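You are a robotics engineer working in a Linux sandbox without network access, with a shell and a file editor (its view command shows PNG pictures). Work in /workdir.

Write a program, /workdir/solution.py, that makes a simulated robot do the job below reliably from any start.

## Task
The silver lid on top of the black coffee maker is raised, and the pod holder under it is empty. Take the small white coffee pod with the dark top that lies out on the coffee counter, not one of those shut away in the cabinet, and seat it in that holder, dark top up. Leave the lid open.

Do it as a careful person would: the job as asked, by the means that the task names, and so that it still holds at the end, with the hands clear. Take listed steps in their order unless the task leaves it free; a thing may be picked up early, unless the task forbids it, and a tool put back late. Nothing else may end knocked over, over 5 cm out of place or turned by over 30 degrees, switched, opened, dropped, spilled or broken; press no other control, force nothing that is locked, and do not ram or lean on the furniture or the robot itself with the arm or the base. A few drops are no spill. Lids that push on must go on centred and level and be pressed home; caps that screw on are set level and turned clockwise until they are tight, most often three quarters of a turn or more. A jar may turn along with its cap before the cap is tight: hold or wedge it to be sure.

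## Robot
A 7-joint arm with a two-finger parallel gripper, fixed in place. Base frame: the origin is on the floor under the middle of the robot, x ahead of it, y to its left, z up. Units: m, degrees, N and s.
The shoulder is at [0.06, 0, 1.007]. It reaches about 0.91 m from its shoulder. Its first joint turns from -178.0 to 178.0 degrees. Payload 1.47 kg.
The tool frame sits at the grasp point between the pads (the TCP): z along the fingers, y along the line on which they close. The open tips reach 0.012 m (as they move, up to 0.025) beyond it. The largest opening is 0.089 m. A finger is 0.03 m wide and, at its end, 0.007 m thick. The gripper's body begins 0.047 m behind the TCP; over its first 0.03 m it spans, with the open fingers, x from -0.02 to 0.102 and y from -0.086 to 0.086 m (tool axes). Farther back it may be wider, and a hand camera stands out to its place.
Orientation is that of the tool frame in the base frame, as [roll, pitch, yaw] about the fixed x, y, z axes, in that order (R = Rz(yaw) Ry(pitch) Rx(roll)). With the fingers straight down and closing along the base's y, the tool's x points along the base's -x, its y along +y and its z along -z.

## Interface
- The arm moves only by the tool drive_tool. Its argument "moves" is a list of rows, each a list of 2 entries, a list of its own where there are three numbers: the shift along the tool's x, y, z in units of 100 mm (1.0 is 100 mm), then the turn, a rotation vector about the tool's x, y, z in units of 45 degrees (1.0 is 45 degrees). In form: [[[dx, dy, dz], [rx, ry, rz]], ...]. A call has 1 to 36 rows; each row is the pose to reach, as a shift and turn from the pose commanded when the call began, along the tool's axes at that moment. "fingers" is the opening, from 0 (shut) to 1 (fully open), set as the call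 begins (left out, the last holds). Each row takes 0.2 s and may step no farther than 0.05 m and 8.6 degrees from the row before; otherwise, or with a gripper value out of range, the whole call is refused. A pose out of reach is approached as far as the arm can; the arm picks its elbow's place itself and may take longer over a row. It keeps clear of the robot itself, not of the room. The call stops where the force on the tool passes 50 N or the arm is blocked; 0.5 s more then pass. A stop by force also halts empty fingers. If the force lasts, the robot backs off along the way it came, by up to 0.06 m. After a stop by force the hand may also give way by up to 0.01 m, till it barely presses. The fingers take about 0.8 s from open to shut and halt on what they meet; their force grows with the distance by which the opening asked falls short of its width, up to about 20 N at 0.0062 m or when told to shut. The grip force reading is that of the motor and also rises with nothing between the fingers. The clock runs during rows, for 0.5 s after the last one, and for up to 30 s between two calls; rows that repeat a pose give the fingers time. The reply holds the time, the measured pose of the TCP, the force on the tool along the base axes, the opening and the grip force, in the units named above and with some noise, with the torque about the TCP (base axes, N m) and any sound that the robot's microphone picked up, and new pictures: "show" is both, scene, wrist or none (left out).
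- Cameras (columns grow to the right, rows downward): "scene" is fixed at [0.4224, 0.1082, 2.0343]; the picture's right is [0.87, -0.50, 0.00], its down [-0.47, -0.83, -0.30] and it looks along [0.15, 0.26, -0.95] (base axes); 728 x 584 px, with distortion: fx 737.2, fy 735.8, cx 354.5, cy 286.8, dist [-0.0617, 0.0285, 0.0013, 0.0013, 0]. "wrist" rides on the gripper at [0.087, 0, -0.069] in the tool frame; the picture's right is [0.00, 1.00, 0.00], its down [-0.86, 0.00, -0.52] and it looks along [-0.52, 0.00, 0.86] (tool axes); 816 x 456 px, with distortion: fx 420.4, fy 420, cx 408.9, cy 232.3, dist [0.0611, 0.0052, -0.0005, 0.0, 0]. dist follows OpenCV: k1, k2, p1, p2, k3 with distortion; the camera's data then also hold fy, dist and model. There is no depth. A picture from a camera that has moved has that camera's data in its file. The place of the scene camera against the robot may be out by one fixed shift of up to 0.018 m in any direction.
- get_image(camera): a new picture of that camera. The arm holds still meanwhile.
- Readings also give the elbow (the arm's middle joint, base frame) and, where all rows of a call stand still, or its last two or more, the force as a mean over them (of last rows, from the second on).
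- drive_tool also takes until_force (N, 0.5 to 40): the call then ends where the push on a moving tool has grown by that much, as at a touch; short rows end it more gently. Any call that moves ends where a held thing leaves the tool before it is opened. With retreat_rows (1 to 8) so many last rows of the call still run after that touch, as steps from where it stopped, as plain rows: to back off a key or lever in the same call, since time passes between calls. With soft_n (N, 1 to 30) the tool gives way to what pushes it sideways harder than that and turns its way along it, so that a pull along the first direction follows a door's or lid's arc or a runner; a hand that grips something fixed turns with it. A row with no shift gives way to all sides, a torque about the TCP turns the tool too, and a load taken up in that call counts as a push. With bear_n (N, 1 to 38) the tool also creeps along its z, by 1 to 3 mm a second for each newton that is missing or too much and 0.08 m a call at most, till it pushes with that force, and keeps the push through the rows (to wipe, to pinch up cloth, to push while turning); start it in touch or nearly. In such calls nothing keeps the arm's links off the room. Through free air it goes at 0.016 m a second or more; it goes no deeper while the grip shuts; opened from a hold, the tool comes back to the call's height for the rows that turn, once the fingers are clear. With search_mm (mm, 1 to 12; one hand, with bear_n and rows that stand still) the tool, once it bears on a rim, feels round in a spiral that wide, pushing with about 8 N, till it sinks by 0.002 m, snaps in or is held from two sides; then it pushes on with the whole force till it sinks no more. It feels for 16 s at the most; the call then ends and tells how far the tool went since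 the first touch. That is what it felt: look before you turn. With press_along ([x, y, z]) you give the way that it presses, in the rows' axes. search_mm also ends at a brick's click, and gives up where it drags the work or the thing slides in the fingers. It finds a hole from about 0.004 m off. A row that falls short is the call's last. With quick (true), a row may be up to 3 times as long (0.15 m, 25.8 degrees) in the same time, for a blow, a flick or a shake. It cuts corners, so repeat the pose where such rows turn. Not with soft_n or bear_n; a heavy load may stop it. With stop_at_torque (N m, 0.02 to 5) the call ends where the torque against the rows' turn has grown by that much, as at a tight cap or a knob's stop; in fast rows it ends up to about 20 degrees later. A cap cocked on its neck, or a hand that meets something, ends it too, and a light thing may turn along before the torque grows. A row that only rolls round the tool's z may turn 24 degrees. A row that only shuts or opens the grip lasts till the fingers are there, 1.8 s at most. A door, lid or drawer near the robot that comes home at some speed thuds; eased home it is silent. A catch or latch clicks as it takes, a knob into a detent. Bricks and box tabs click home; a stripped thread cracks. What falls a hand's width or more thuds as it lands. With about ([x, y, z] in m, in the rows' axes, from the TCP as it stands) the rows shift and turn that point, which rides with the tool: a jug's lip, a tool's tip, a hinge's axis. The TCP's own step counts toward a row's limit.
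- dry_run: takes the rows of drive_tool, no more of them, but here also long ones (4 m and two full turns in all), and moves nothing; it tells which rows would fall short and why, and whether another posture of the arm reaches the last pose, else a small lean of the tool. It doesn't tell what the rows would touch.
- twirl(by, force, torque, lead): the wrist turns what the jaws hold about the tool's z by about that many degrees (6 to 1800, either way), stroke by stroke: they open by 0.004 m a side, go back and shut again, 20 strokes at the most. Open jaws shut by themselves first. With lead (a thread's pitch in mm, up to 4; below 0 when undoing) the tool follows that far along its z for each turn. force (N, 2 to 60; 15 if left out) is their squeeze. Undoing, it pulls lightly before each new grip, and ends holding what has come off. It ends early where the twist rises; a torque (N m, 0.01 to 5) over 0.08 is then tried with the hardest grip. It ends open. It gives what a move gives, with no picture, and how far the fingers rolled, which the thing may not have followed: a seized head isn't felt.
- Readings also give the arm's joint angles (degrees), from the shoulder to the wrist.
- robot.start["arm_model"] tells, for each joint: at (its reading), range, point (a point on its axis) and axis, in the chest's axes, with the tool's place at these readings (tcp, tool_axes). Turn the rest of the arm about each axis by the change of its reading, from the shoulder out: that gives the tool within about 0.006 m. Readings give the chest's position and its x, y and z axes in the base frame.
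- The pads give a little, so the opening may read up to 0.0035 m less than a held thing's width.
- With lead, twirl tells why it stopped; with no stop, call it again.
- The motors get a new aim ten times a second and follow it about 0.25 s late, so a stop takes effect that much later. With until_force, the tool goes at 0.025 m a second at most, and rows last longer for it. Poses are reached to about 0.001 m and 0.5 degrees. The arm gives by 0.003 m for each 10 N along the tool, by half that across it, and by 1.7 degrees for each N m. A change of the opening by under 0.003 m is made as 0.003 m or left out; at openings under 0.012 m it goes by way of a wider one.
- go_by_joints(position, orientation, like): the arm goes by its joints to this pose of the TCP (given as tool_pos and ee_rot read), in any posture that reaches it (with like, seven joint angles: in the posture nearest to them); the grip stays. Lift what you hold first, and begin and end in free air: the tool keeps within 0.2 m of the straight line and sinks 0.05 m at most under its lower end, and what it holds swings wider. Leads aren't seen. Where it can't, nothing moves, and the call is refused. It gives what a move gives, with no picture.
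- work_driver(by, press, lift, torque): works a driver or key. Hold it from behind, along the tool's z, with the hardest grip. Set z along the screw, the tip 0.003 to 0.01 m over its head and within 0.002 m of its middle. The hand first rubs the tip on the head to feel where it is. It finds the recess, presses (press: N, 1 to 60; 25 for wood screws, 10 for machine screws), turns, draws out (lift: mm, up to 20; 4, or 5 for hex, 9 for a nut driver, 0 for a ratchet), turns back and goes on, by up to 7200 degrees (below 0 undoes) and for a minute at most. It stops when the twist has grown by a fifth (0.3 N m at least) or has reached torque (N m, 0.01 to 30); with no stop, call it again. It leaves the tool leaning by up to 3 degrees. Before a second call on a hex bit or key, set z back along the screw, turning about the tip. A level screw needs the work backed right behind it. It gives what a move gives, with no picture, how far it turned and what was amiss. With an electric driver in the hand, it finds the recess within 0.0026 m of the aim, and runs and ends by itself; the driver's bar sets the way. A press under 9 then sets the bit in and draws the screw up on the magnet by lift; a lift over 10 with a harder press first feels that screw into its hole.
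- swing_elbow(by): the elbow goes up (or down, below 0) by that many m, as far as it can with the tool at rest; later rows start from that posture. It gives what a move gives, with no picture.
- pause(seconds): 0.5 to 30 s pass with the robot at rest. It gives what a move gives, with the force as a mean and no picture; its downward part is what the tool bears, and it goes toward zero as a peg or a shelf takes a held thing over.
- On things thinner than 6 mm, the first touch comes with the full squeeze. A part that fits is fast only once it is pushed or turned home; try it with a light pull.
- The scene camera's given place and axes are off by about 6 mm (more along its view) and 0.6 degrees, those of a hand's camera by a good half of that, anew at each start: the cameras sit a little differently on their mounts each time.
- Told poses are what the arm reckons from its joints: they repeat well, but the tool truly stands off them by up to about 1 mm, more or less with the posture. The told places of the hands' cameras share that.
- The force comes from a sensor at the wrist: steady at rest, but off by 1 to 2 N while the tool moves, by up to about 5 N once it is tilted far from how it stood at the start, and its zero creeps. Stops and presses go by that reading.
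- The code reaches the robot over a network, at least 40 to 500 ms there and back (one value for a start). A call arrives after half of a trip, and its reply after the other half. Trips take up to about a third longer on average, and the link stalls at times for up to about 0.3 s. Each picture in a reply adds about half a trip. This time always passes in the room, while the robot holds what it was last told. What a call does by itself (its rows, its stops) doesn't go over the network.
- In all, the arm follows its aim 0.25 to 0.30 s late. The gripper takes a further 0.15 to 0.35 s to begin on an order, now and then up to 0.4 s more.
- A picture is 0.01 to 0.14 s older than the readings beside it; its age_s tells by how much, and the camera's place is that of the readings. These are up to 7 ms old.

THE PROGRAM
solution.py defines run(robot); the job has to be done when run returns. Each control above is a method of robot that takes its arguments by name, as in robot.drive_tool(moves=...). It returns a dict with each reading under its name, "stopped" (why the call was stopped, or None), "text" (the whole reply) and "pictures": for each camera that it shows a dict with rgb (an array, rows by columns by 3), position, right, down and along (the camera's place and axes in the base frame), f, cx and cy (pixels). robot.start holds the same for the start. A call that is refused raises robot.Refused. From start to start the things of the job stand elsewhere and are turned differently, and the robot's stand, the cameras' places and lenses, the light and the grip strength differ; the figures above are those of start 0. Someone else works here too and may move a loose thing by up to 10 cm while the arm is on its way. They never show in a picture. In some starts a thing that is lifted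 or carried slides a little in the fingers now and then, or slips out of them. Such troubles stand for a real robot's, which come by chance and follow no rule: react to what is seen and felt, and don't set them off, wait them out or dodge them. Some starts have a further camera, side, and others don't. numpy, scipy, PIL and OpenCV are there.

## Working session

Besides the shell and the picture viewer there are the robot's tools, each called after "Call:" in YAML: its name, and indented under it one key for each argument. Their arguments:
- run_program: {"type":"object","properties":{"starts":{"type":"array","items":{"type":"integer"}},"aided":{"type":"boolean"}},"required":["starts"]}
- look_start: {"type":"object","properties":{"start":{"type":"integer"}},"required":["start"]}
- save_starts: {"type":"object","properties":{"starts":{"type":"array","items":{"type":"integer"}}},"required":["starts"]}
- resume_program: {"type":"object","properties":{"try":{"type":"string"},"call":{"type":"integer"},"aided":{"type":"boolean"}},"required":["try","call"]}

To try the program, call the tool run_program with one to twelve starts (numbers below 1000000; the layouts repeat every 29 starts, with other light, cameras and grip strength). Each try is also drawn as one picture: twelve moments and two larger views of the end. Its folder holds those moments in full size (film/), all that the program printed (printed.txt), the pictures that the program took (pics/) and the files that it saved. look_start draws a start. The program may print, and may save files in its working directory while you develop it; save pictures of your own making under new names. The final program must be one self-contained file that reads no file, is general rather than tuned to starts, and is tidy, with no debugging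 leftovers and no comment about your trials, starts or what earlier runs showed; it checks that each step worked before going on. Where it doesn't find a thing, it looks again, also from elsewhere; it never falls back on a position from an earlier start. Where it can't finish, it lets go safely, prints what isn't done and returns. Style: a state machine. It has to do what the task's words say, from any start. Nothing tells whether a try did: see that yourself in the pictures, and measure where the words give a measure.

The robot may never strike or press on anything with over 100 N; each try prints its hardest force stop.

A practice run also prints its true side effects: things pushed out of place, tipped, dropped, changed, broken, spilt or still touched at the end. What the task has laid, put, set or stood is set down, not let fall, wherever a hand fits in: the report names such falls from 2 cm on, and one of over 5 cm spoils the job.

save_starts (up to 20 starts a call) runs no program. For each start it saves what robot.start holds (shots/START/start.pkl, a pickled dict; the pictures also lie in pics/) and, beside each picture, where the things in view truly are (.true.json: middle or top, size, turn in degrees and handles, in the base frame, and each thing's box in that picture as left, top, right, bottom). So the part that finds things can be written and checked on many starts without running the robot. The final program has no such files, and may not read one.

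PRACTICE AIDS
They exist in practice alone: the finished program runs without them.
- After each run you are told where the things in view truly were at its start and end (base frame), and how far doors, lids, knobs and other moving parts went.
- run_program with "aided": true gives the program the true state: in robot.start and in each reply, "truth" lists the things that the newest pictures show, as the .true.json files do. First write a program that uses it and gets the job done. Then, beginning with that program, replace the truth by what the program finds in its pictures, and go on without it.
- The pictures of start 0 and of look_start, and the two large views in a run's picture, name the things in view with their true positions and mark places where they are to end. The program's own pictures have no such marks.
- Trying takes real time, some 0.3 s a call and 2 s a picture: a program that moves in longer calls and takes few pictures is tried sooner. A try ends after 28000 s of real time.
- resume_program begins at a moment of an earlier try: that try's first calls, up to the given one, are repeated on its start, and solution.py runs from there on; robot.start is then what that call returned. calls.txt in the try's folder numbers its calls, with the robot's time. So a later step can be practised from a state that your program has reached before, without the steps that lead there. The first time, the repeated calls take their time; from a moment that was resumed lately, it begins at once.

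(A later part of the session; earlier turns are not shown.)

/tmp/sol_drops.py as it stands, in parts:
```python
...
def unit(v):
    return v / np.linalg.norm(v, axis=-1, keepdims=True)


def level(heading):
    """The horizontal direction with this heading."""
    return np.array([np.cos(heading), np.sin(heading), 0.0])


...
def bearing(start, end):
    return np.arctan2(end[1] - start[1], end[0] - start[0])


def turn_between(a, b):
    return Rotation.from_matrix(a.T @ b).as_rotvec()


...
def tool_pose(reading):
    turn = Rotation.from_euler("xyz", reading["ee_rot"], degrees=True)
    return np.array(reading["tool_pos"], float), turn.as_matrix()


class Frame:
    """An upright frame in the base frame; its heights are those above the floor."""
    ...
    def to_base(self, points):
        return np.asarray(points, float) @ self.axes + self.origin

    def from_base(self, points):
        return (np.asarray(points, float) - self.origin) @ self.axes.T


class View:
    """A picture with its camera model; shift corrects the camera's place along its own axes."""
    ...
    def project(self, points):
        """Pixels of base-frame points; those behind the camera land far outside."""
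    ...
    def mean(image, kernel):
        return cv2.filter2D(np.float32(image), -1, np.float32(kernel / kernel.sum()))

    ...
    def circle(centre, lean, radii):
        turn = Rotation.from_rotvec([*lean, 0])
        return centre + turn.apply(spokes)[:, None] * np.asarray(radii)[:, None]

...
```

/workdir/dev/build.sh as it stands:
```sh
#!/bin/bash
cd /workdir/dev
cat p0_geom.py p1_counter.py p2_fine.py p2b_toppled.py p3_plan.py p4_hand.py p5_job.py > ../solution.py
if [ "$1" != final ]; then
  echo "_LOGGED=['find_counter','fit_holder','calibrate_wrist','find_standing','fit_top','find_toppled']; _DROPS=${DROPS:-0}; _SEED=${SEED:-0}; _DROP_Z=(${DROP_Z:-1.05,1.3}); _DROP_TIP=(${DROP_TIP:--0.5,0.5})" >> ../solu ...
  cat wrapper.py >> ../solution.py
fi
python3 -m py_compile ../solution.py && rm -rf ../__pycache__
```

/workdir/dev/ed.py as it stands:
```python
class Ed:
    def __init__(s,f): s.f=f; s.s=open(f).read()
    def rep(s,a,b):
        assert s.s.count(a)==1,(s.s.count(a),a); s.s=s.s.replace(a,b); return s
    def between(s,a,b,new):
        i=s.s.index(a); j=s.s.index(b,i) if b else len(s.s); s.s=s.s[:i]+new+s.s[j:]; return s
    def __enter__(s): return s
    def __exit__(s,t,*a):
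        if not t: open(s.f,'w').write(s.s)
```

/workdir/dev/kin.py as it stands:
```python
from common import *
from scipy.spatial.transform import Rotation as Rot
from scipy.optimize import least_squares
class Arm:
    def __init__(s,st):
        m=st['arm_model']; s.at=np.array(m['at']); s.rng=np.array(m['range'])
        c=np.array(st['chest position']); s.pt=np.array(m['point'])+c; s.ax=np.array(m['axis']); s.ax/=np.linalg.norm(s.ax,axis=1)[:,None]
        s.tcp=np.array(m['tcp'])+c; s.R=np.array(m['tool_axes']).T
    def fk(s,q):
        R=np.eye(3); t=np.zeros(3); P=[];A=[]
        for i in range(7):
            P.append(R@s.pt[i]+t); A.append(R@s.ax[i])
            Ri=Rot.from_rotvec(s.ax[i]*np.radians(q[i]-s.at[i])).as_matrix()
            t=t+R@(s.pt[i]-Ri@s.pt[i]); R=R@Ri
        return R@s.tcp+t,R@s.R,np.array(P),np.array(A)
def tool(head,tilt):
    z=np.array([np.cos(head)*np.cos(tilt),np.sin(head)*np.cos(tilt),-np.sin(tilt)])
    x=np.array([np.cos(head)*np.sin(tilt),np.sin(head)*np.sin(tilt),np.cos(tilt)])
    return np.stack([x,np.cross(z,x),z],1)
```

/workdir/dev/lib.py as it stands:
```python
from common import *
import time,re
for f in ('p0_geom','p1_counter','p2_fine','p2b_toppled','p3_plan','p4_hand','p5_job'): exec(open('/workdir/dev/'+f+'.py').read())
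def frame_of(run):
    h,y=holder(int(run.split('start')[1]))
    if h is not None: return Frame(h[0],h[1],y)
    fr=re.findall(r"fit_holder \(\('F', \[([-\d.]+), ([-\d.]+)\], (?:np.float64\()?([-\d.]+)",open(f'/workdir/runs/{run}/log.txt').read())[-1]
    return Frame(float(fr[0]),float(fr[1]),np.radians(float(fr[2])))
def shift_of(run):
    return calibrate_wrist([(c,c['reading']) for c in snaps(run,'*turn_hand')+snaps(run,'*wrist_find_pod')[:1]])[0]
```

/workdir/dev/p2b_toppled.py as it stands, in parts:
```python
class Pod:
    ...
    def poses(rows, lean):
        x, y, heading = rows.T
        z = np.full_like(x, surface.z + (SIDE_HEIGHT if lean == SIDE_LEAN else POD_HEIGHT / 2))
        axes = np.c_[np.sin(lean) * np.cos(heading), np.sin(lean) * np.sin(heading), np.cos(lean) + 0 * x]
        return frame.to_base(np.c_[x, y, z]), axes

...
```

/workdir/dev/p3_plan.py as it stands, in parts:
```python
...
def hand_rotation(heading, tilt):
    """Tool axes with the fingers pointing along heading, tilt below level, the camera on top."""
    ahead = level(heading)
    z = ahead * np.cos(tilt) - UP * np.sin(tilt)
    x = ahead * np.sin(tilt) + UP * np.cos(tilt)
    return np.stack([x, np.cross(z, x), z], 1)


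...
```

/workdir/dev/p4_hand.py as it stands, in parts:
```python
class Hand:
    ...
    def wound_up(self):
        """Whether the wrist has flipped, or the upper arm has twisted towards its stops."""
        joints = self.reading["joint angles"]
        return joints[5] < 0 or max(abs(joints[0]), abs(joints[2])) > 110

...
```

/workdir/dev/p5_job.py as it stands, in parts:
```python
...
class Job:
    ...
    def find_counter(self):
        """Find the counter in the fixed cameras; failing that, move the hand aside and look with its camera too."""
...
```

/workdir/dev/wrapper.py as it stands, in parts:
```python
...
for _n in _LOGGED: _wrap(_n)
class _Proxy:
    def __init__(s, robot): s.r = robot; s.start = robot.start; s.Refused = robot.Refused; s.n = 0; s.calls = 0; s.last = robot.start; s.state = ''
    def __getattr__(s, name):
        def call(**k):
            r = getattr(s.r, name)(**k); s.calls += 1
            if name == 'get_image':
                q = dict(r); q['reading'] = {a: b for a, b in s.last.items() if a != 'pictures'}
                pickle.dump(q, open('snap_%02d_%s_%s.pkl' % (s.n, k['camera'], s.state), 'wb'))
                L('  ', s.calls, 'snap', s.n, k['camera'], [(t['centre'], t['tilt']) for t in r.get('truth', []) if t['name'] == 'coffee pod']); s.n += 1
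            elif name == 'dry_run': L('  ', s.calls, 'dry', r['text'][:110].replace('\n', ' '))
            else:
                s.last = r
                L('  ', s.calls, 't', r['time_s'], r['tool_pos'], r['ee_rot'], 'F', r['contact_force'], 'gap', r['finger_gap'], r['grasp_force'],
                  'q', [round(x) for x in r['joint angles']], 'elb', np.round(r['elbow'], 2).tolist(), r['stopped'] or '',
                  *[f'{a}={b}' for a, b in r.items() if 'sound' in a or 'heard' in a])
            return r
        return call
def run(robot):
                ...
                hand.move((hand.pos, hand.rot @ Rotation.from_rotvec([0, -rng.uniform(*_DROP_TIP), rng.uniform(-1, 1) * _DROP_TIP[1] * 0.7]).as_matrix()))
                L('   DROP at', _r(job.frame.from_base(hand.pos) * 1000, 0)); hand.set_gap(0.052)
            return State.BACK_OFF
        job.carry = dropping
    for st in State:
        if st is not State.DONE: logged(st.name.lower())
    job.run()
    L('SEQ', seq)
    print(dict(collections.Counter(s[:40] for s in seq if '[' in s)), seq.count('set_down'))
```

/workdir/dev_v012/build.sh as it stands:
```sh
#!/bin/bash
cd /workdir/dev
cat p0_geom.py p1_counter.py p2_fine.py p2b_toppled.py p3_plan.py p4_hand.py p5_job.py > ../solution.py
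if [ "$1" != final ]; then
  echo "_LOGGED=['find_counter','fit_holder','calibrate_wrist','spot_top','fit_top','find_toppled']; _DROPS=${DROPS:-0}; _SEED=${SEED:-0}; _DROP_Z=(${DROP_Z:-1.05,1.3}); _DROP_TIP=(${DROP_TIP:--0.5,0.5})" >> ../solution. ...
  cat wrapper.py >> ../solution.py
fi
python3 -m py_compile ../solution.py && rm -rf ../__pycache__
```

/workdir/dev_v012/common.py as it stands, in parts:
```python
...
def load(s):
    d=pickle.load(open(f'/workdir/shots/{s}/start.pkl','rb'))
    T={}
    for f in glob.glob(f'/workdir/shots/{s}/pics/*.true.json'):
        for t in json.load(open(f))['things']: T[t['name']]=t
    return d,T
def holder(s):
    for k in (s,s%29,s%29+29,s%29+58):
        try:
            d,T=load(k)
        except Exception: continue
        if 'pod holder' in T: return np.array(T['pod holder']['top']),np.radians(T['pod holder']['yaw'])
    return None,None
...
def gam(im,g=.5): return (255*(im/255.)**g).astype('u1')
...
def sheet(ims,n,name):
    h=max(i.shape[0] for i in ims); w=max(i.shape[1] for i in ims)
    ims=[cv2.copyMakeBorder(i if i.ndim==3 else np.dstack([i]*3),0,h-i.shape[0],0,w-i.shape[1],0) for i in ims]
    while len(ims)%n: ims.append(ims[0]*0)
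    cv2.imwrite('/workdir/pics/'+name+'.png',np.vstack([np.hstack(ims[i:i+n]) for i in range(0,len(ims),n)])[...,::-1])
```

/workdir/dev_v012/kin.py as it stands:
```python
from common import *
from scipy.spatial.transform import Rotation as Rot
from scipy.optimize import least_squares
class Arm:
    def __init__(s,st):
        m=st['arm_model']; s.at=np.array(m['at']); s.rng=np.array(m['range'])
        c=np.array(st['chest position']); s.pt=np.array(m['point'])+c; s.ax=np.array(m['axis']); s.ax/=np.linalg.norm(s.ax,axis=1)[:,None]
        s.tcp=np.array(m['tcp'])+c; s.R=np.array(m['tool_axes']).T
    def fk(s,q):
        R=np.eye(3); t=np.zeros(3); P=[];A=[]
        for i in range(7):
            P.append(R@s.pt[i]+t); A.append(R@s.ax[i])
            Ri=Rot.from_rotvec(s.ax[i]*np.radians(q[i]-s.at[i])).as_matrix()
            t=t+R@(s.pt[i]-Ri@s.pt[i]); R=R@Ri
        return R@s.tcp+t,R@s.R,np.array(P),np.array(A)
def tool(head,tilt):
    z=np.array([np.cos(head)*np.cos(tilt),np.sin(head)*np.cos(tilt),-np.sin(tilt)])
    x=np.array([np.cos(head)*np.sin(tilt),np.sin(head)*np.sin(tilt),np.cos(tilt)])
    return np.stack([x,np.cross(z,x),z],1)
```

View /workdir/runs/008_start7/film.png

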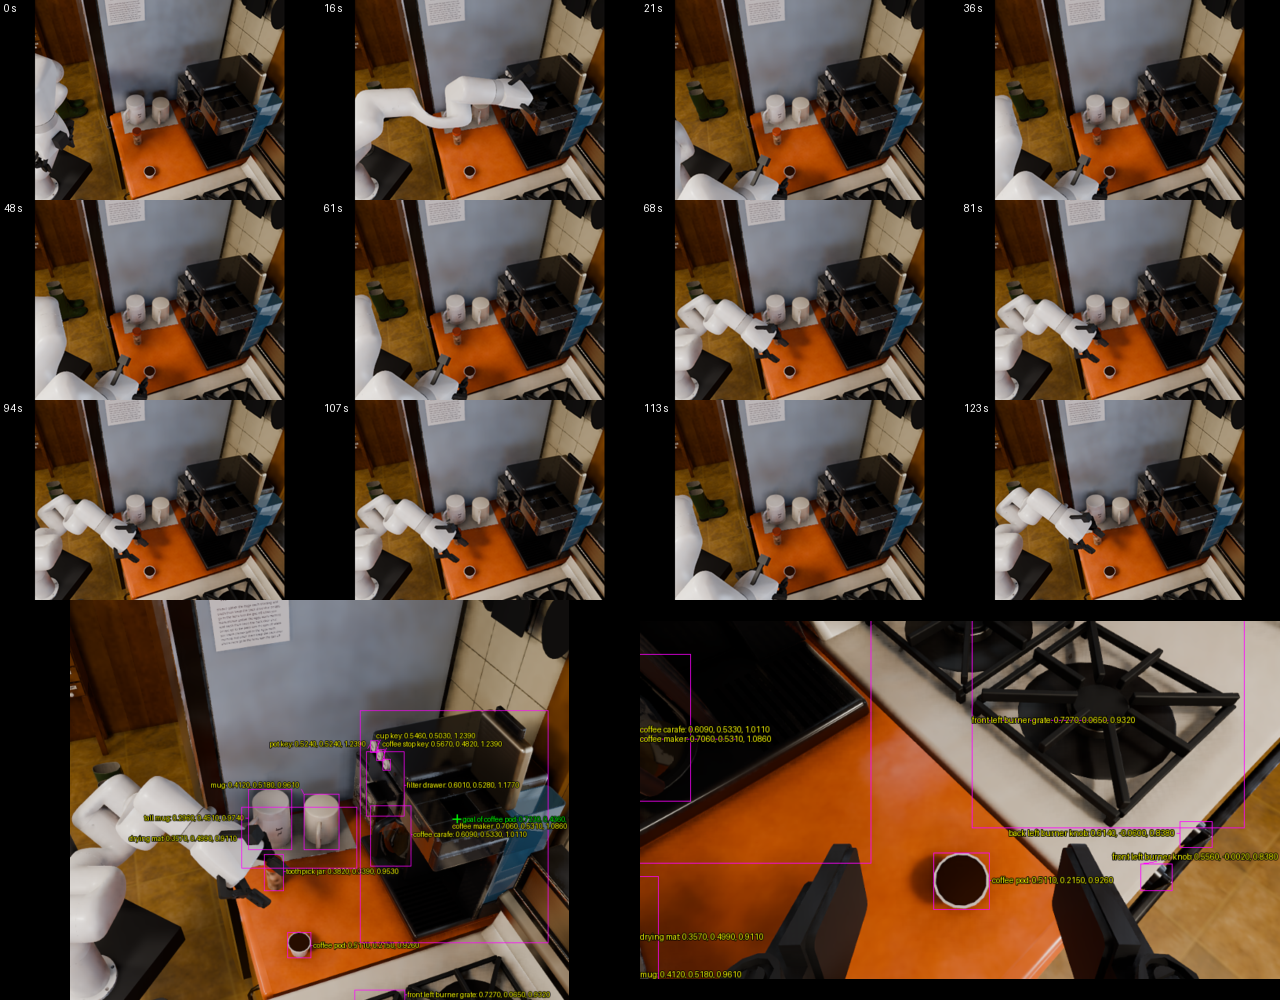

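```bash
cd /workdir/dev && cat > t_balls.py <<'E'
from lib import *
from kin import Arm
def balls(P,A):
    up=P[2]-P[1]; fa=P[4]-0.3425*A[4]
    B=[(P[1]+.35*up+.045*A[1],.055),(P[1]+.65*up,.05),(P[2]+.02*(P[3]-P[2])/.0525+.065*A[3]-.03*A[2],.05),(P[3]+.075*A[3],.05),(P[3],.052),(fa+.02*A[4],.05),(fa+.09*A[4],.047),(fa+.16*A[4],.045),(fa+.25*A[4],.045),(P[4],.05)]
    return B
ims=[]
for s,k in ((4,'scene'),(28,'scene'),(37,'scene'),(3,'scene'),(9,'scene'),(18,'side')):
    d,T=load(s); c=d['pictures'][k]; im=gam(c['rgb'],.8).copy(); A=Arm(d); tcp,R,P,ax=A.fk(A.at)
    for p,r in balls(P,ax):
        u,z=project(c,p); cv2.circle(im,tuple(np.int32(u)),int(r*c['f']/z),(0,200,0),1)
    u,_=project(c,P[3]); cv2.circle(im,tuple(np.int32(u)),3,(255,0,0),-1)
    x=int(np.clip(u[0]-220,0,728-440)); ims.append(im[:440,x:x+440] if s!=37 else im[144:,288:])
sheet(ims,3,'t')
E
python3 t_balls.py; grep -h " dry " ../runs/016_start0/log.txt | cut -c1-150 | sed 's/^ *[0-9]* //' | sort | uniq -c | sort -rn | head -5
```

```text
     57 dry every row is in reach
```

View /workdir/pics/t.png

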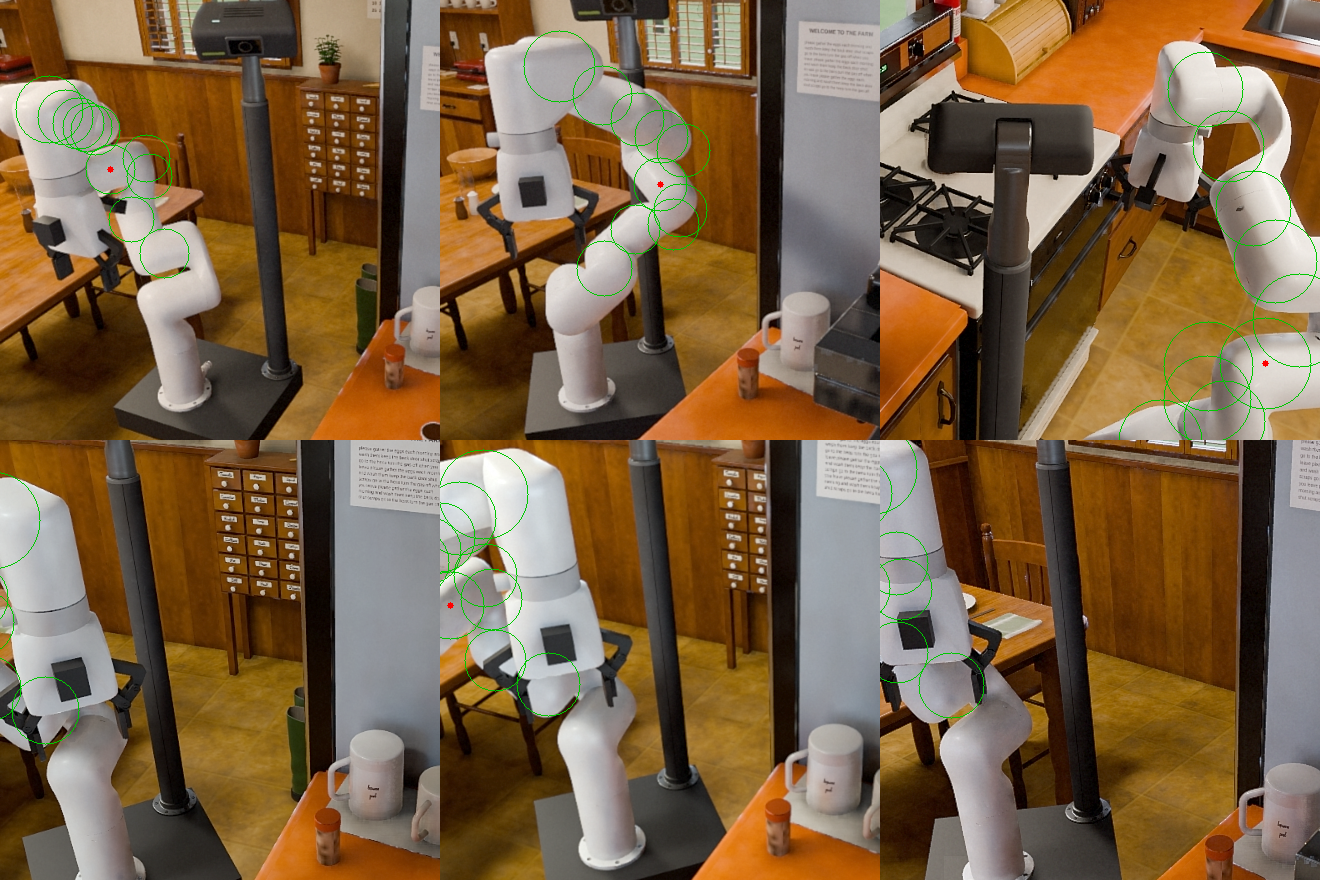

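```bash
cd /workdir/dev && cat > t_arm.py <<'E'
from lib import *
from kin import Arm as KArm
import sys,re,os
A=KArm(load(0)[0]); M=np.array([-.11,.17])
def balls(P,A):
    up=P[2]-P[1]; fa=P[4]-0.3425*A[4]
    B=[(P[1]+.35*up+.045*A[1],.05),(P[1]+.65*up,.048),(P[2]+.02*(P[3]-P[2])/.0525+.05*A[3]-.04*A[2],.048),(P[3]+.06*A[3],.048),(P[3],.048),(fa+.05*A[4],.048),(fa+.1*A[4],.047),(fa+.16*A[4],.045),(fa+.25*A[4],.045),(P[4],.05)]
    return np.array([b[0] for b in B]),np.array([b[1] for b in B])
def room(q,F):
    tcp,R,P,ax=A.fk(q); pts,r=balls(P,ax)
    m=np.linalg.norm(pts[:,:2]-M,axis=1)-r-.028; E=F.from_base(pts)
    f=np.hypot(np.maximum(E[:,0]+.39,0),np.maximum(-.52-E[:,1],0))-r
    return m.min(),f.min(),m.argmin()
if __name__=='__main__':
  for d in sorted(sum([glob.glob(f'/workdir/runs/{r}_start*') for r in sys.argv[1:]],[])):
    if not os.path.exists(d+'/log.txt'): continue
    run=d.split('/')[-1]; F=frame_of(run); st=''; out=[]
    for l in open(d+'/log.txt'):
        if l.strip().isupper() and ' ' not in l.strip(): st=l.strip()
        m=re.search(r' q (\[[^\]]*\])',l)
        if m: out.append((*room(eval(m.group(1)),F),st,l.split()[0],m.group(1),'BLOCKED' if 'blocked' in l else ''))
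    if not out: continue
    a=min(out); b=min(out,key=lambda o:o[1])
    if a[0]<float(os.environ.get('LIM',1)) or b[1]<.05 or 'leant' in open(d+'/log.txt').read():
        print(run,'yaw %4.0f'%np.degrees(F.yaw),'mast %.3f'%a[0],*a[2:],'| fridge %.3f'%b[1],*b[3:5],b[6], 'LEANT' if 'leant' in open(d+'/log.txt').read() else '')
E
LIM=0.025 python3 t_arm.py 008 009 010 011 012 013 015 016
cat > t_ik.py <<'E'
from lib import *
from kin import Arm as KArm
import sys,os
A=KArm(load(0)[0])
def follow(q,pos,rot,n=12,W=np.ones(7)):
    q=np.array(q,float); p0,R0,_,_=A.fk(q); w=Rotation.from_matrix(rot@R0.T).as_rotvec()
    for s in list(np.linspace(0,1,n+1)[1:])+[1]:
        p,R,P,ax=A.fk(q); J=np.vstack([np.cross(ax,p-P).T,ax.T])
        e=np.r_[p0+s*(pos-p0)-p,Rotation.from_matrix(Rotation.from_rotvec(s*w).as_matrix()@R0@R.T).as_rotvec()]
        q+=np.degrees(W*(np.linalg.pinv(J*W,1e-3)@e))
    return q
for run in sys.argv[1:]:
    prev=None; st=''
    for l in open(f'/workdir/runs/{run}/log.txt'):
        if l.strip().isupper() and ' ' not in l.strip(): st=l.strip()
        m=re.search(r' t [\d.]+ (\[[^\]]*\]) (\[[^\]]*\]).* q (\[[^\]]*\])',l)
        if m:
            pos,e,q=(np.array(eval(x),float) for x in m.groups())
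            if prev is not None and np.abs(q-prev).max()>12:
                print(st[:8],q.astype(int),np.round(follow(prev,pos,Rotation.from_euler('xyz',e,degrees=True).as_matrix(),30)-q).astype(int))
            prev=q
E
python3 t_ik.py 012_start0 012_start12 013_start4 | head -48
```

```text
008_start2 yaw  -45 mast -0.000 3 VERIFY 34 [-10, -42, 11, 127, 65, 52, -65]  | fridge 0.135 TURN_HAND 1  
008_start5 yaw  -45 mast -0.012 3 VERIFY 37 [-26, -38, 25, 121, 75, 56, -68]  | fridge 0.170 TURN_HAND 2  
008_start7 yaw  -45 mast 0.001 3 TURN_HAND 2 [-23, -33, 30, 103, 30, 68, -21]  | fridge 0.006 APPROACH 46  
009_start10 yaw  -45 mast 0.009 3 APPROACH 14 [-12, -27, 42, 137, 73, 10, -57]  | fridge 0.125 APPROACH 18  
009_start11 yaw  -45 mast -0.028 3 VERIFY 34 [-15, -50, 17, 130, 69, 55, -62]  | fridge 0.154 TURN_HAND 1  
009_start12 yaw  -45 mast -0.029 3 APPROACH 14 [-16, -39, 38, 145, 75, 16, -56]  | fridge 0.134 APPROACH 18  
009_start14 yaw  -45 mast -0.019 3 APPROACH 13 [-15, -36, 38, 143, 65, 18, -48]  | fridge 0.092 APPROACH 17  
009_start15 yaw  -45 mast -0.024 3 APPROACH 14 [-17, -42, 22, 146, 78, 50, -85]  | fridge 0.184 TURN_HAND 2  
009_start7 yaw  -45 mast -0.021 3 APPROACH 14 [-18, -40, 24, 145, 78, 50, -85]  | fridge 0.189 TURN_HAND 2  
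010_start10 yaw  -45 mast -0.027 3 FIND_POD 29 [-15, -43, 26, 125, 45, 64, -45]  | fridge 0.100 APPROACH 19  
010_start12 yaw  -45 mast -0.027 3 FIND_POD 13 [-15, -43, 27, 125, 44, 64, -43]  | fridge 0.185 TURN_HAND 2  
011_start0 yaw  -45 mast -0.035 3 FIND_POD 29 [-17, -55, 17, 135, 49, 70, -53]  | fridge 0.121 FIND_POD 33  
011_start10 yaw  -45 mast 0.008 3 APPROACH 14 [-12, -27, 43, 138, 73, 10, -57]  | fridge 0.121 GRIP 20  
012_start0 yaw  -45 mast -0.029 3 TURN_HAND 2 [-17, -46, 17, 112, 28, 75, -22]  | fridge 0.128 TURN_HAND 1  
012_start10 yaw  -45 mast 0.007 3 APPROACH 14 [-13, -27, 44, 137, 73, 10, -57]  | fridge 0.118 VERIFY 47  
012_start12 yaw  -45 mast -0.029 3 APPROACH 14 [-16, -39, 38, 145, 75, 16, -57]  | fridge 0.136 APPROACH 18  
013_start0 yaw  -45 mast -0.031 3 TURN_HAND 2 [-18, -46, 17, 112, 28, 75, -22]  | fridge 0.128 TURN_HAND 1  
013_start10 yaw  -45 mast 0.008 3 APPROACH 14 [-13, -27, 43, 137, 74, 10, -58]  | fridge 0.122 APPROACH 18  
013_start2 yaw  -45 mast 0.003 3 APPROACH 44 [-26, -38, 11, 143, 66, 68, -94]  | fridge 0.125 BACK_OFF 40  
013_start5 yaw  -45 mast 0.003 3 FIND_POD 159 [-20, -33, 27, 122, 49, 57, -53]  | fridge 0.160 FIND_POD 173  
013_start7 yaw  -45 mast -0.021 3 APPROACH 14 [-18, -40, 24, 145, 79, 49, -86]  | fridge -0.005 APPROACH 259  
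015_start0 yaw  -45 mast -0.029 3 TURN_HAND 2 [-17, -46, 17, 112, 28, 75, -22]  | fridge 0.128 TURN_HAND 1  
015_start1 yaw    0 mast -0.020 3 BACK_OFF 72 [-20, -29, 92, 134, 153, 24, -128]  | fridge 0.101 PUT_BACK 71  
015_start3 yaw  -45 mast 0.011 3 BACK_OFF 45 [-10, -36, 13, 149, -92, -28, 87]  | fridge 0.023 GRIP 170  
016_start0 yaw  -45 mast -0.029 3 TURN_HAND 2 [-17, -46, 17, 113, 28, 75, -22]  | fridge -0.048 SET_DOWN 41 BLOCKED 
016_start1 yaw    0 mast -0.005 3 PUT_BACK 122 [124, 32, -66, 91, 28, 76, 74]  | fridge 0.091 PUT_BACK 123  
016_start3 yaw  -45 mast 0.046 1 FIND_POD 127 [105, 79, -156, 124, 91, 100, -49]  | fridge -0.043 FIND_POD 29  
016_start8 yaw    0 mast -0.017 3 BACK_OFF 125 [154, 24, -79, 118, 36, 43, -25]  | fridge 0.168 GRIP 117  
TURN_HAN [-17 -46  17 112  28  75 -22] [ 1  0  0  0  0 -1  0]
FIND_HOL [ -1 -27  16 114  57  40 -56] [ 0  0 -1 -1  0  0  0]
FIND_HOL [  0  -6  27 102  51  24 -53] [ 0 -1  0  1  0  0  0]
FIND_HOL [ -1 -27  18 118  62  35 -60] [ 2  0 -1  0 -1  0  1]
FIND_POD [   1   -8  -28  110   47  104 -116] [-2  0  2  0  0  0  0]
APPROACH [ -1 -38  -4 144  57  58 -88] [0 0 1 0 0 0 0]
APPROACH [   5  -26   -1  152   75   44 -108] [ 1 -1  0  0  0  0  0]
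CARRY [ -2 -23  18 109  42  47 -43] [-4  0  3 -1  2  1 -1]
INSERT [  3  11  30  80  13  36 -22] [ 0  0  0  0 -1  0  0]
VERIFY [ -3  -6  30 103  51  23 -52] [ 1  0 -1  0  0  0  0]
VERIFY [ -2 -56   6 135  57  53 -56] [ 1  0  0  0  0 -1  0]
TURN_HAN [-21 -34  30 103  31  69 -22] [-1  0  1  0  1  1  0]
FIND_HOL [-12 -10  34  98  51  32 -51] [-1  0  0  0  0  0  0]
FIND_HOL [  0  16  37  82  17  19 -29] [0 0 0 0 0 0 0]
FIND_HOL [-14 -10  39 102  55  27 -54] [ 1  0 -2  0  0  0  0]
FIND_POD [ -21    2    4  101   54   97 -111] [-2 -1  2  1  0  0  0]
APPROACH [-16 -39  38 145  75  16 -57] [-5 -2  4  0  4  4 -2]
APPROACH [ -37  -22   62  138  132   10 -114] [ 0 -1  1  0 -1  0  1]
APPROACH [ -57  -23   81  137  144   16 -124] [0 0 0 0 0 0 0]
GRIP [ -36  -22   61  138  131   10 -114] [0 0 0 0 0 0 0]
CARRY [-48 -14  64  94  50  43 -46] [ 18   5 -12   1  -9  -5   5]
INSERT [ 11  43  47  41 -25  45  -6] [ 0  0  1  0 -1  0  0]
VERIFY [-18  24  62  82 -13  19 -10] [0 1 0 0 0 0 1]
VERIFY [-110   46  148  130  -23   23    0] [-2 -1  1  0  3  0 -2]
FIND_HOL [ 39  -2  36  93  36  26 -39] [-1  1  1  0  0  0  0]
FIND_HOL [ 56  25  30  70   3  21 -17] [ 1  0 -1  0  1  0  0]
FIND_HOL [ 35  -1  42  97  38  20 -40] [ 1  0 -1  0  0  0  0]
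FIND_POD [  22    1   12  103   56   91 -107] [ 0  0  0  0 -1  0  0]
APPROACH [  35  -16   45  128  123   16 -116] [-1 -1  0  0  0  0  0]
APPROACH [  30    9   50  121  162   18 -172] [-2  1  3  0  1  0 -2]
APPROACH [  49   15   32  120  165   24 -176] [-13   3  13   0   3  -1  -8]
CARRY [ 44  -1  36 103  53  12 -55] [ 7  0 -7  0 -1  0  0]
FIND_POD [  28    1    6  103   56   91 -107] [ 1  0 -1  0 -1  0  0]
FIND_POD [  44   -1   27  118  111   20 -118] [ 0  0 -1 -1  0  0  0]
FIND_POD [ 42  48  21  25  34 114 -89] [ 0 -1 -1  3  0  0 -1]
FIND_POD [ 39 -30  29 122  40  46 -38] [-1  0  1 -1  1  1  0]
FIND_POD [ 24 -22  35 109  23  50 -18] [0 0 0 0 1 0 0]
FIND_POD [ 41  20  47  72  -5  25 -11] [0 1 0 0 0 0 0]
```

```bash
cd /workdir/dev && cat > t_mast.py <<'E'
from common import *
ims=[]
for s in range(40):
    d,T=load(s)
    for k,c in d['pictures'].items():
        if k=='wrist': continue
        P=np.array([(-.11,.17,z) for z in np.arange(.74,1.5,.05)])
        px,z=project(c,P); h,w=c['rgb'].shape[:2]
        ok=((px[:,0]>0)&(px[:,0]<w)&(px[:,1]>0)&(px[:,1]<h)&(z>0))
        if ok.sum()>3:
            im=gam(c['rgb'],.7).copy()
            for u in px[ok]: cv2.circle(im,tuple(np.int32(u)),2,(0,255,0),-1)
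            x,y=np.clip(px[ok].mean(0),[110,200],[w-110,h-200]).astype(int); im=cv2.resize(im[y-200:y+200,x-110:x+110],None,fx=.6,fy=.6,interpolation=cv2.INTER_AREA)
            cv2.putText(im,'%d q1=%d'%(s,d['joint angles'][0]),(2,14),0,.5,(255,255,0),2); ims.append(im); break
sheet(ims,10,'t')
E
python3 t_mast.py
```

```text
(no output)
```

View /workdir/pics/t.png

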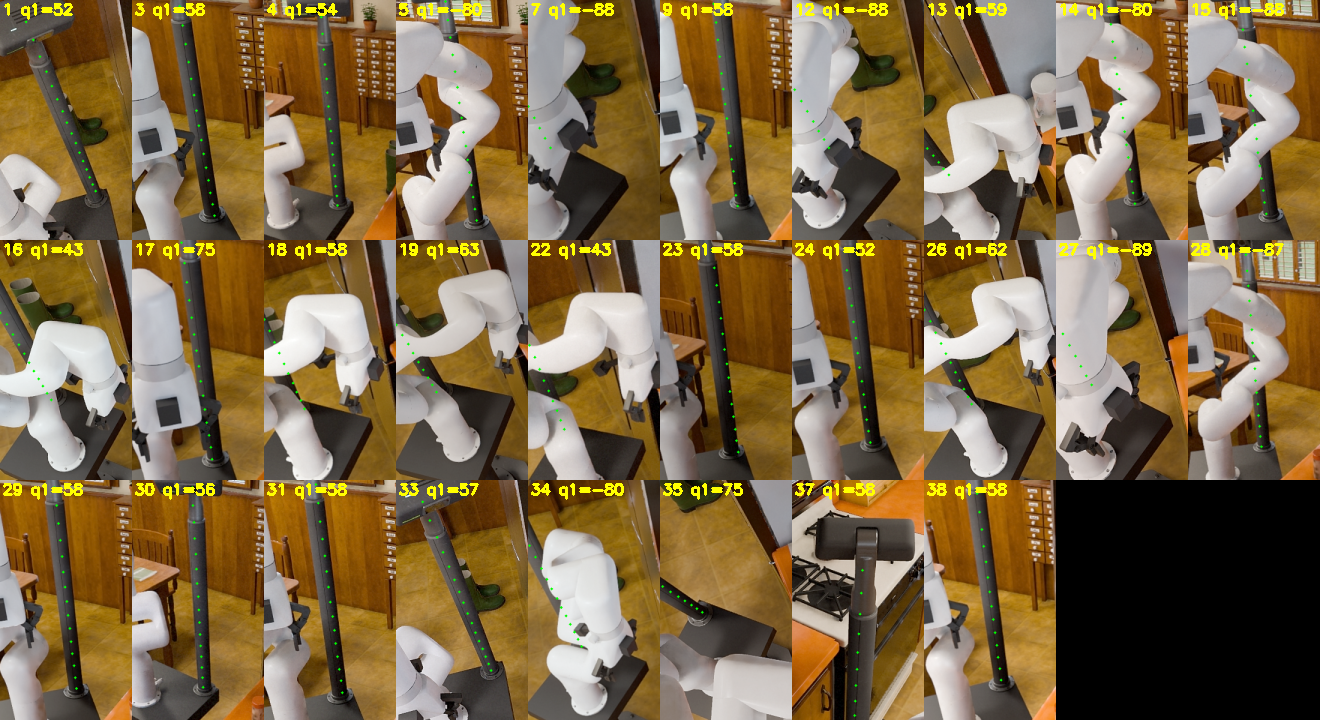

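```bash
cd /workdir/dev && python3 - <<'E'
from ed import Ed
with Ed('wrapper.py') as e:
    e.rep("""*[f'{a}={b}' for a, b in r.items() if 'sound' in a or 'heard' in a])""",
"""*[f'{a}={b}' for a, b in r.items() if 'sound' in a or 'heard' in a], *extra(r))
                if 'leant' in r['text']: s.leant.append((s.calls, s.state, [l for l in r['text'].split('\\n') if 'leant' in l]))""")
    e.rep("class _Proxy:","""def extra(r):
    known = ('time_s', 'tool_pos', 'ee_rot', 'contact_force', 'ft_torque', 'finger_gap', 'grasp_force', 'joint angles', 'elbow', 'chest', 'joints allow', 'stopped', 'mean')
    return ['##' + l for l in r['text'].split('\\n') if l and not l.startswith(known)]
class _Proxy:""")
    e.rep("s.state = ''","s.state = ''; s.leant = []")
    e.rep("seq.count('set_down'))","seq.count('set_down'), proxy.leant)")
E
./build.sh
```

```text
(no output)
```

Call:
run_program:
  starts: [0,11]
  aided: true

```text
start 0: the program ran to its end; ended at 50 s after 33 calls; force stops 0; side effects: none; picture: runs/018_start0/film.png
truly, at the start (base frame, m): coffee pod middle [0.472, 0.158, 0.926], turned -158.0 degrees; pod holder top [0.652, 0.365, 1.2], turned -45.0 degrees; toothpick jar middle [0.311, 0.269, 0.953], turned -45.0 degrees; oven light switch middle [0.436, -0.021, 0.828], slid to -0.0 (shut 0.0, open 0.014); front left burner knob middle [0.486, -0.073, 0.838], turned to 0.0 degrees (shut 0.0, open 200.0); front left burner grate middle [0.656, -0.006, 0.932], turned -45.0 degrees
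truly, at the end (base frame, m): coffee pod middle [0.65, 0.366, 1.216], turned 170.0 degrees; pod holder top [0.652, 0.365, 1.2], turned -45.0 degrees; coffee stop key middle [0.496, 0.411, 1.239], slid to -0.0 (shut 0.0, open 0.003); cup key middle [0.475, 0.432, 1.239], slid to -0.0 (shut 0.0, open 0.003); pot key middle [0.454, 0.454, 1.239], slid to -0.0 (shut 0.0, open 0.003); filter drawer middle [0.531, 0.457, 1.177], slid to 0.0 (shut 0.0, open 0.125); toothpick jar middle [0.311, 0.269, 0.953], turned -45.0 degrees; pod lid middle [0.691, 0.412, 1.323], turned to 85.0 degrees (shut 0.0, open 85.0); tall mug middle [0.226, 0.38, 0.974], turned -107.0 degrees; mug middle [0.341, 0.447, 0.961], turned -70.0 degrees
truly, parts that move: oven light switch slides from 0 (shut) to 14 (open) mm: -0 at the start, -0 to -0 on the way, -0 at the end; front left burner knob turns from 0 (shut) to 200 (open) degrees: 0 at the start, 0 to 0 on the way, 0 at the end; coffee stop key slides from 0 (shut) to 3 (open) mm: -0 at the start, -0 to -0 on the way, -0 at the end; cup key slides from 0 (shut) to 3 (open) mm: -0 at the start, -0 to -0 on the way, -0 at the end; pot key slides from 0 (shut) to 3 (open) mm: -0 at the start, -0 to -0 on the way, -0 at the end; filter drawer slides from 0 (shut) to 125 (open) mm: 0 at the start, 0 to 0 on the way, 0 at the end; pod lid turns from 0 (shut) to 85 (open) degrees: 85 at the start, 85 to 85 on the way, 85 at the end; oven timer dial turns from 0 (shut) to 270 (open) degrees: 0 at the start, 0 to 0 on the way, 0 at the end
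The pod is seated in the holder, dark top up.
{} 0 []

start 11: the program ran to its end; ended at 55 s after 33 calls; force stops 0; side effects: none; picture: runs/018_start11/film.png
truly, at the start (base frame, m): coffee pod middle [0.449, 0.265, 0.926], turned 15.0 degrees; pod holder top [0.687, 0.4, 1.2], turned -45.0 degrees; toothpick jar middle [0.346, 0.304, 0.953], turned -45.0 degrees; oven light switch middle [0.471, 0.014, 0.828], slid to -0.0 (shut 0.0, open 0.014); front left burner knob middle [0.521, -0.038, 0.838], turned to 0.0 degrees (shut 0.0, open 200.0)
truly, at the end (base frame, m): coffee pod middle [0.688, 0.398, 1.216], turned 10.0 degrees; pod holder top [0.687, 0.4, 1.2], turned -45.0 degrees; coffee stop key middle [0.531, 0.447, 1.239], slid to -0.0 (shut 0.0, open 0.003); cup key middle [0.51, 0.468, 1.239], slid to -0.0 (shut 0.0, open 0.003); pot key middle [0.489, 0.489, 1.239], slid to -0.0 (shut 0.0, open 0.003); filter drawer middle [0.566, 0.492, 1.177], slid to 0.0 (shut 0.0, open 0.125); toothpick jar middle [0.346, 0.304, 0.953], turned -45.0 degrees; house rules magnet middle [0.219, 0.488, 1.455], turned 45.0 degrees; pod lid middle [0.726, 0.447, 1.323], turned to 85.0 degrees (shut 0.0, open 85.0); tall mug middle [0.261, 0.416, 0.974], turned -107.0 degrees; mug middle [0.376, 0.482, 0.961], turned -70.0 degrees
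truly, parts that move: oven light switch slides from 0 (shut) to 14 (open) mm: -0 at the start, -0 to -0 on the way, -0 at the end; front left burner knob turns from 0 (shut) to 200 (open) degrees: 0 at the start, 0 to 0 on the way, 0 at the end; coffee stop key slides from 0 (shut) to 3 (open) mm: -0 at the start, -0 to -0 on the way, -0 at the end; cup key slides from 0 (shut) to 3 (open) mm: -0 at the start, -0 to -0 on the way, -0 at the end; pot key slides from 0 (shut) to 3 (open) mm: -0 at the start, -0 to -0 on the way, -0 at the end; filter drawer slides from 0 (shut) to 125 (open) mm: 0 at the start, 0 to 0 on the way, 0 at the end; pod lid turns from 0 (shut) to 85 (open) degrees: 85 at the start, 85 to 85 on the way, 85 at the end; oven timer dial turns from 0 (shut) to 270 (open) degrees: 0 at the start, 0 to 0 on the way, 0 at the end
The pod is seated in the holder, dark top up.
{} 0 []
```

```bash
cd /workdir/dev && grep -h "##" ../runs/018_*/log.txt | sed 's/.*##/##/' | cut -c1-100 | sort | uniq -c | sort -rn | head; python3 t_arm.py 018; python3 - <<'E'
from t_arm import *
F=frame_of('016_start1')
for q in ([22.1,-30.4,60,148.5,42.3,-11.1,-7.9],[25,-36,56,148,43,-5,-8],[-17,-55,17,135,49,70,-53],[-2,-56,6,135,57,53,-56],[-16,-39,38,145,75,16,-57],[-20,-29,92,134,153,24,-128],[-58,-115,58,148,100,74,-21]):
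    tcp,R,P,ax=A.fk(q); pts,r=balls(P,ax); print(q,np.round(np.linalg.norm(pts[:,:2]-M,axis=1),3), np.round(P[3],3),np.round(ax[3],2))
E
```

```text
018_start0 yaw  -45 mast -0.029 3 TURN_HAND 2 [-17, -46, 17, 113, 28, 75, -22]  | fridge 0.128 TURN_HAND 1  
018_start11 yaw  -45 mast -0.020 3 TURN_HAND 2 [-18, -40, 23, 108, 30, 72, -22]  | fridge 0.155 TURN_HAND 1  
[22.1, -30.4, 60, 148.5, 42.3, -11.1, -7.9] [0.181 0.222 0.19  0.165 0.179 0.097 0.084 0.093 0.14  0.204] [-0.074 -0.005  1.273] [-0.88  0.18 -0.44]
[25, -36, 56, 148, 43, -5, -8] [0.182 0.228 0.203 0.183 0.194 0.109 0.085 0.081 0.125 0.193] [-0.093 -0.023  1.261] [-0.84  0.22 -0.49]
[-17, -55, 17, 135, 49, 70, -53] [0.145 0.126 0.06  0.041 0.098 0.079 0.103 0.149 0.23  0.318] [-0.138  0.076  1.216] [ 0.12  0.96 -0.24]
[-2, -56, 6, 135, 57, 53, -56] [0.15  0.165 0.115 0.107 0.163 0.149 0.152 0.175 0.234 0.31 ] [-0.153  0.013  1.214] [-0.02  1.   -0.09]
[-16, -39, 38, 145, 75, 16, -57] [0.162 0.148 0.076 0.047 0.102 0.116 0.156 0.208 0.289 0.373] [-0.078  0.073  1.261] [-0.24  0.89 -0.39]
[-20, -29, 92, 134, 153, 24, -128] [0.177 0.162 0.098 0.056 0.089 0.073 0.108 0.153 0.222 0.294] [-0.057  0.098  1.262] [-0.83  0.27 -0.48]
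[-58, -115, 58, 148, 100, 74, -21] [0.173 0.082 0.099 0.132 0.107 0.187 0.201 0.226 0.275 0.334] [-0.049  0.259  0.908] [ 0.64 -0.02 -0.77]
```

```bash
cd /workdir/dev && cat > p3b_arm.py <<'E'


MAST, MAST_RADIUS = np.array([-0.11, 0.17]), 0.03  # on the robot's stand
LINK_RADIUS, FOREARM = 0.06, 0.3425


class Arm:
    """Foresees the arm's postures: it follows the tool with the least turn of its joints."""

    def __init__(self, start):
        model, chest = start["arm_model"], np.array(start["chest position"])
        self.at, self.range = np.radians(model["at"]), np.radians(model["range"])
        self.points, self.axes = chest + model["point"], unit(np.array(model["axis"]))
        self.tool = chest + model["tcp"], np.array(model["tool_axes"]).T
        self.shoulder = self.points[0]

    def chain(self, joints):
        """The joints' points and axes, and the tool's pose."""
        rot, shift, points, axes = np.eye(3), np.zeros(3), [], []
        turns = Rotation.from_rotvec(self.axes * (joints - self.at)[:, None]).as_matrix()
        for point, axis, turn in zip(self.points, self.axes, turns):
            points.append(rot @ point + shift)
            axes.append(rot @ axis)
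            rot, shift = rot @ turn, shift + rot @ (point - turn @ point)
        return np.array(points), np.array(axes), rot @ self.tool[0] + shift, rot @ self.tool[1]

    def step(self, joints, pose, lift=0.0):
        """The posture after one step to a near pose, with the elbow's swing upward weighted by lift."""
        points, axes, pos, rot = self.chain(joints)
        jacobian = np.vstack([np.cross(axes, pos - points).T, axes.T])
        inverse = jacobian.T @ np.linalg.inv(jacobian @ jacobian.T + 1e-5 * np.eye(6))
        rise = np.cross(axes, points[3] - points)[:, 2] * (np.arange(7) < 3)
        error = np.r_[pose[0] - pos, rot @ turn_between(rot, pose[1])]
        return joints + inverse @ error + lift * (rise - inverse @ jacobian @ rise)

    def follow(self, joints, poses):
        postures = []
        for pose in poses:
            joints = self.step(self.step(joints, pose), pose)
            postures.append(joints)
        return postures

    def links(self, joints):
        """Points along the arm from above the shoulder to the wrist."""
        points, axes, _, _ = self.chain(joints)
        return np.vstack([np.linspace(points[1], points[2], 5)[2:], points[3],
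                          points[4] - np.outer(np.linspace(FOREARM - 0.04, 0, 7), axes[4])])
E
cat > t_sim.py <<'E'
from lib import *
exec(open('p3b_arm.py').read())
import sys
def line(a,wps,step=.035):
    poses,(pos,rot)=[],a
    for npos,nrot in wps:
        turn=turn_between(rot,nrot); count=max(np.linalg.norm(npos-pos)/step,np.linalg.norm(turn)/np.radians(6),1)
        for s in np.linspace(0,1,int(np.ceil(count))+1)[1:]: poses.append((pos+s*(npos-pos),rot@Rotation.from_rotvec(s*turn).as_matrix()))
        pos,rot=npos,nrot
    return poses
class Sim:
    def __init__(s,start):
        s.d,s.T=load(start); s.arm=Arm(s.d); s.q=np.radians(s.d['joint angles']); s.pose=tool_pose(s.d); s.log=[]
        h,y=holder(start)
        if h is None:
            s.F=find_counter([View(p) for k,p in s.d['pictures'].items() if k!='wrist'])
        else: s.F=Frame(h[0],h[1],y)
    def room(s,Q):
        P=np.vstack([s.arm.links(q) for q in Q]); E=s.F.from_base(P)
        apart=np.maximum(np.maximum(FIXTURES[:,::2]-E[:,None],E[:,None]-FIXTURES[:,1::2]),0)
        return np.linalg.norm(P[:,:2]-MAST,axis=1).min()-MAST_RADIUS-LINK_RADIUS, np.linalg.norm(apart,axis=-1).min()-LINK_RADIUS
    def move(s,name,*w):
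        Q=s.arm.follow(s.q,line(s.pose,w)); s.q=Q[-1]; s.pose=w[-1]; s.log.append((name,*s.room(Q),np.degrees(s.q).round()))
    def top(s,name='top'):
        Q=[]
        for k in range(150): s.q=s.arm.step(s.q,s.pose,1.0); Q.append(s.q)
        s.log.append((name,*s.room(Q[::4]),np.degrees(s.q).round()))
    def P(s,place,heading=0,tilt=22): return s.F.to_base(place),hand_rotation(s.F.inward+np.radians(heading),np.radians(tilt))
    def turn(s,r=.33,h=.27,home=HOME,tilt=50):
        home=s.F.to_base(home); sh=s.arm.shoulder; pos,rot=s.pose
        outward,heading=bearing(sh,home),np.arctan2(rot[1,0],rot[0,0])
        roll=(outward-heading)%(2*np.pi)-2*np.pi*(s.q[6]<0)
        near=sh+r*level(outward)+h*UP
        s.move('roll',*[(pos+k*(near-pos),hand_rotation(heading+k*roll,np.pi/2)) for k in np.linspace(0,1,7)[1:]])
        s.move('home',(home,hand_rotation(outward,np.radians(tilt))))
    def show(s): print(' '.join('%s %d/%d'%(n,m*1000,f*1000) for n,m,f,q in s.log))
if __name__=='__main__':
  for st in (0,7,12,1,3):
    for mode in range(3):
        S=Sim(st)
        if mode==1: S.top()
        S.turn(); S.move('hv',S.P(HOLDER_VIEWS[0]))
        if mode==2: S.top()
        S.move('near',S.P(NEAR_HOLDER),S.P(BEFORE_HOLDER)); S.move('pv',S.P(*POD_VIEWS[0][:3]))
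        print(st,mode,end=' '); S.show(); print('      ',[l[3].astype(int).tolist() for l in S.log if l[0] in('top','home','pv')])
E
python3 t_sim.py
```

```text
0 0 roll -15/8 home -2/125 hv 6/130 near 80/164 pv 84/183
       [[-16, -46, 18, 112, 30, 75, -23], [0, -8, -27, 110, 47, 104, -116]]
0 1 top -19/9 roll 71/208 home 154/227 hv 168/240 near 174/192 pv 202/263
       [[-6, -31, 1, 101, 1, 110, 175], [43, -42, -8, 113, -12, 69, 9], [78, -70, -64, 114, -7, 81, -67]]
0 2 roll -15/8 home -2/125 hv 6/130 top 81/173 near 124/188 pv 131/223
       [[-16, -46, 18, 112, 30, 75, -23], [18, -26, 2, 115, 46, 33, -50], [29, -12, -52, 111, 43, 100, -112]]
7 0 roll -17/54 home 23/165 hv 31/170 near 96/194 pv 81/207
       [[-23, -32, 32, 101, 31, 68, -21], [-29, 0, 12, 103, 54, 96, -110]]
7 1 top -22/57 roll 78/237 home 155/237 hv 161/249 near 131/171 pv 177/274
       [[-3, -31, 1, 101, 1, 110, 178], [47, -25, -12, 103, -9, 62, 6], [87, -45, -76, 107, 13, 73, -82]]
7 2 roll -17/54 home 23/165 hv 31/170 top 108/213 near 121/192 pv 106/227
       [[-23, -32, 32, 101, 31, 68, -21], [3, -9, 22, 99, 46, 29, -47], [-10, 0, -7, 103, 54, 96, -110]]
12 0 roll -16/58 home 22/165 hv 30/170 near 95/194 pv 80/207
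       [[-23, -32, 32, 101, 31, 68, -21], [-30, 0, 13, 103, 54, 96, -110]]
12 1 top -19/61 roll 73/236 home 154/237 hv 159/247 near 134/176 pv 174/275
       [[-5, -31, 1, 100, 1, 110, 177], [46, -25, -11, 103, -8, 62, 6], [86, -41, -77, 107, 17, 74, -84]]
12 2 roll -16/58 home 22/165 hv 30/170 top 107/213 near 120/192 pv 105/227
       [[-23, -32, 32, 101, 31, 68, -21], [3, -9, 22, 99, 46, 29, -47], [-10, 0, -6, 103, 54, 96, -110]]
1 0 roll 80/195 home 72/186 hv 80/192 near 133/193 pv 129/233
       [[29, -19, 32, 95, 18, 62, -11], [11, 10, 22, 92, 51, 93, -106]]
1 1 top 122/283 roll -16/126 home -47/94 hv -47/98 near 3/94 pv 59/179
       [[17, -31, -1, 100, 0, 110, -164], [-18, -41, 50, 92, 54, 79, -31], [-20, 16, 59, 93, 43, 87, -101]]
1 2 roll 80/195 home 72/186 hv 80/192 top 133/232 near 133/193 pv 129/233
       [[29, -19, 32, 95, 18, 62, -11], [38, 2, 33, 89, 39, 28, -44], [11, 10, 22, 92, 52, 93, -106]]
3 0 roll 138/218 home 137/218 hv 140/225 near 147/189 pv 168/275
       [[27, -33, 1, 109, 1, 64, 0], [72, -37, -72, 111, 22, 80, -91]]
3 1 top 80/251 roll 35/141 home -29/111 hv -23/115 near 22/128 pv 26/147
       [[0, -31, -1, 101, 0, 110, -181], [-33, -44, 29, 106, 41, 77, -29], [-35, -4, 11, 107, 52, 102, -114]]
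3 2 roll 138/218 home 137/218 hv 140/225 top 141/232 near 142/189 pv 145/246
       [[27, -33, 1, 109, 1, 64, 0], [29, -17, -4, 109, 39, 28, -44], [37, -8, -56, 108, 47, 97, -111]]
```

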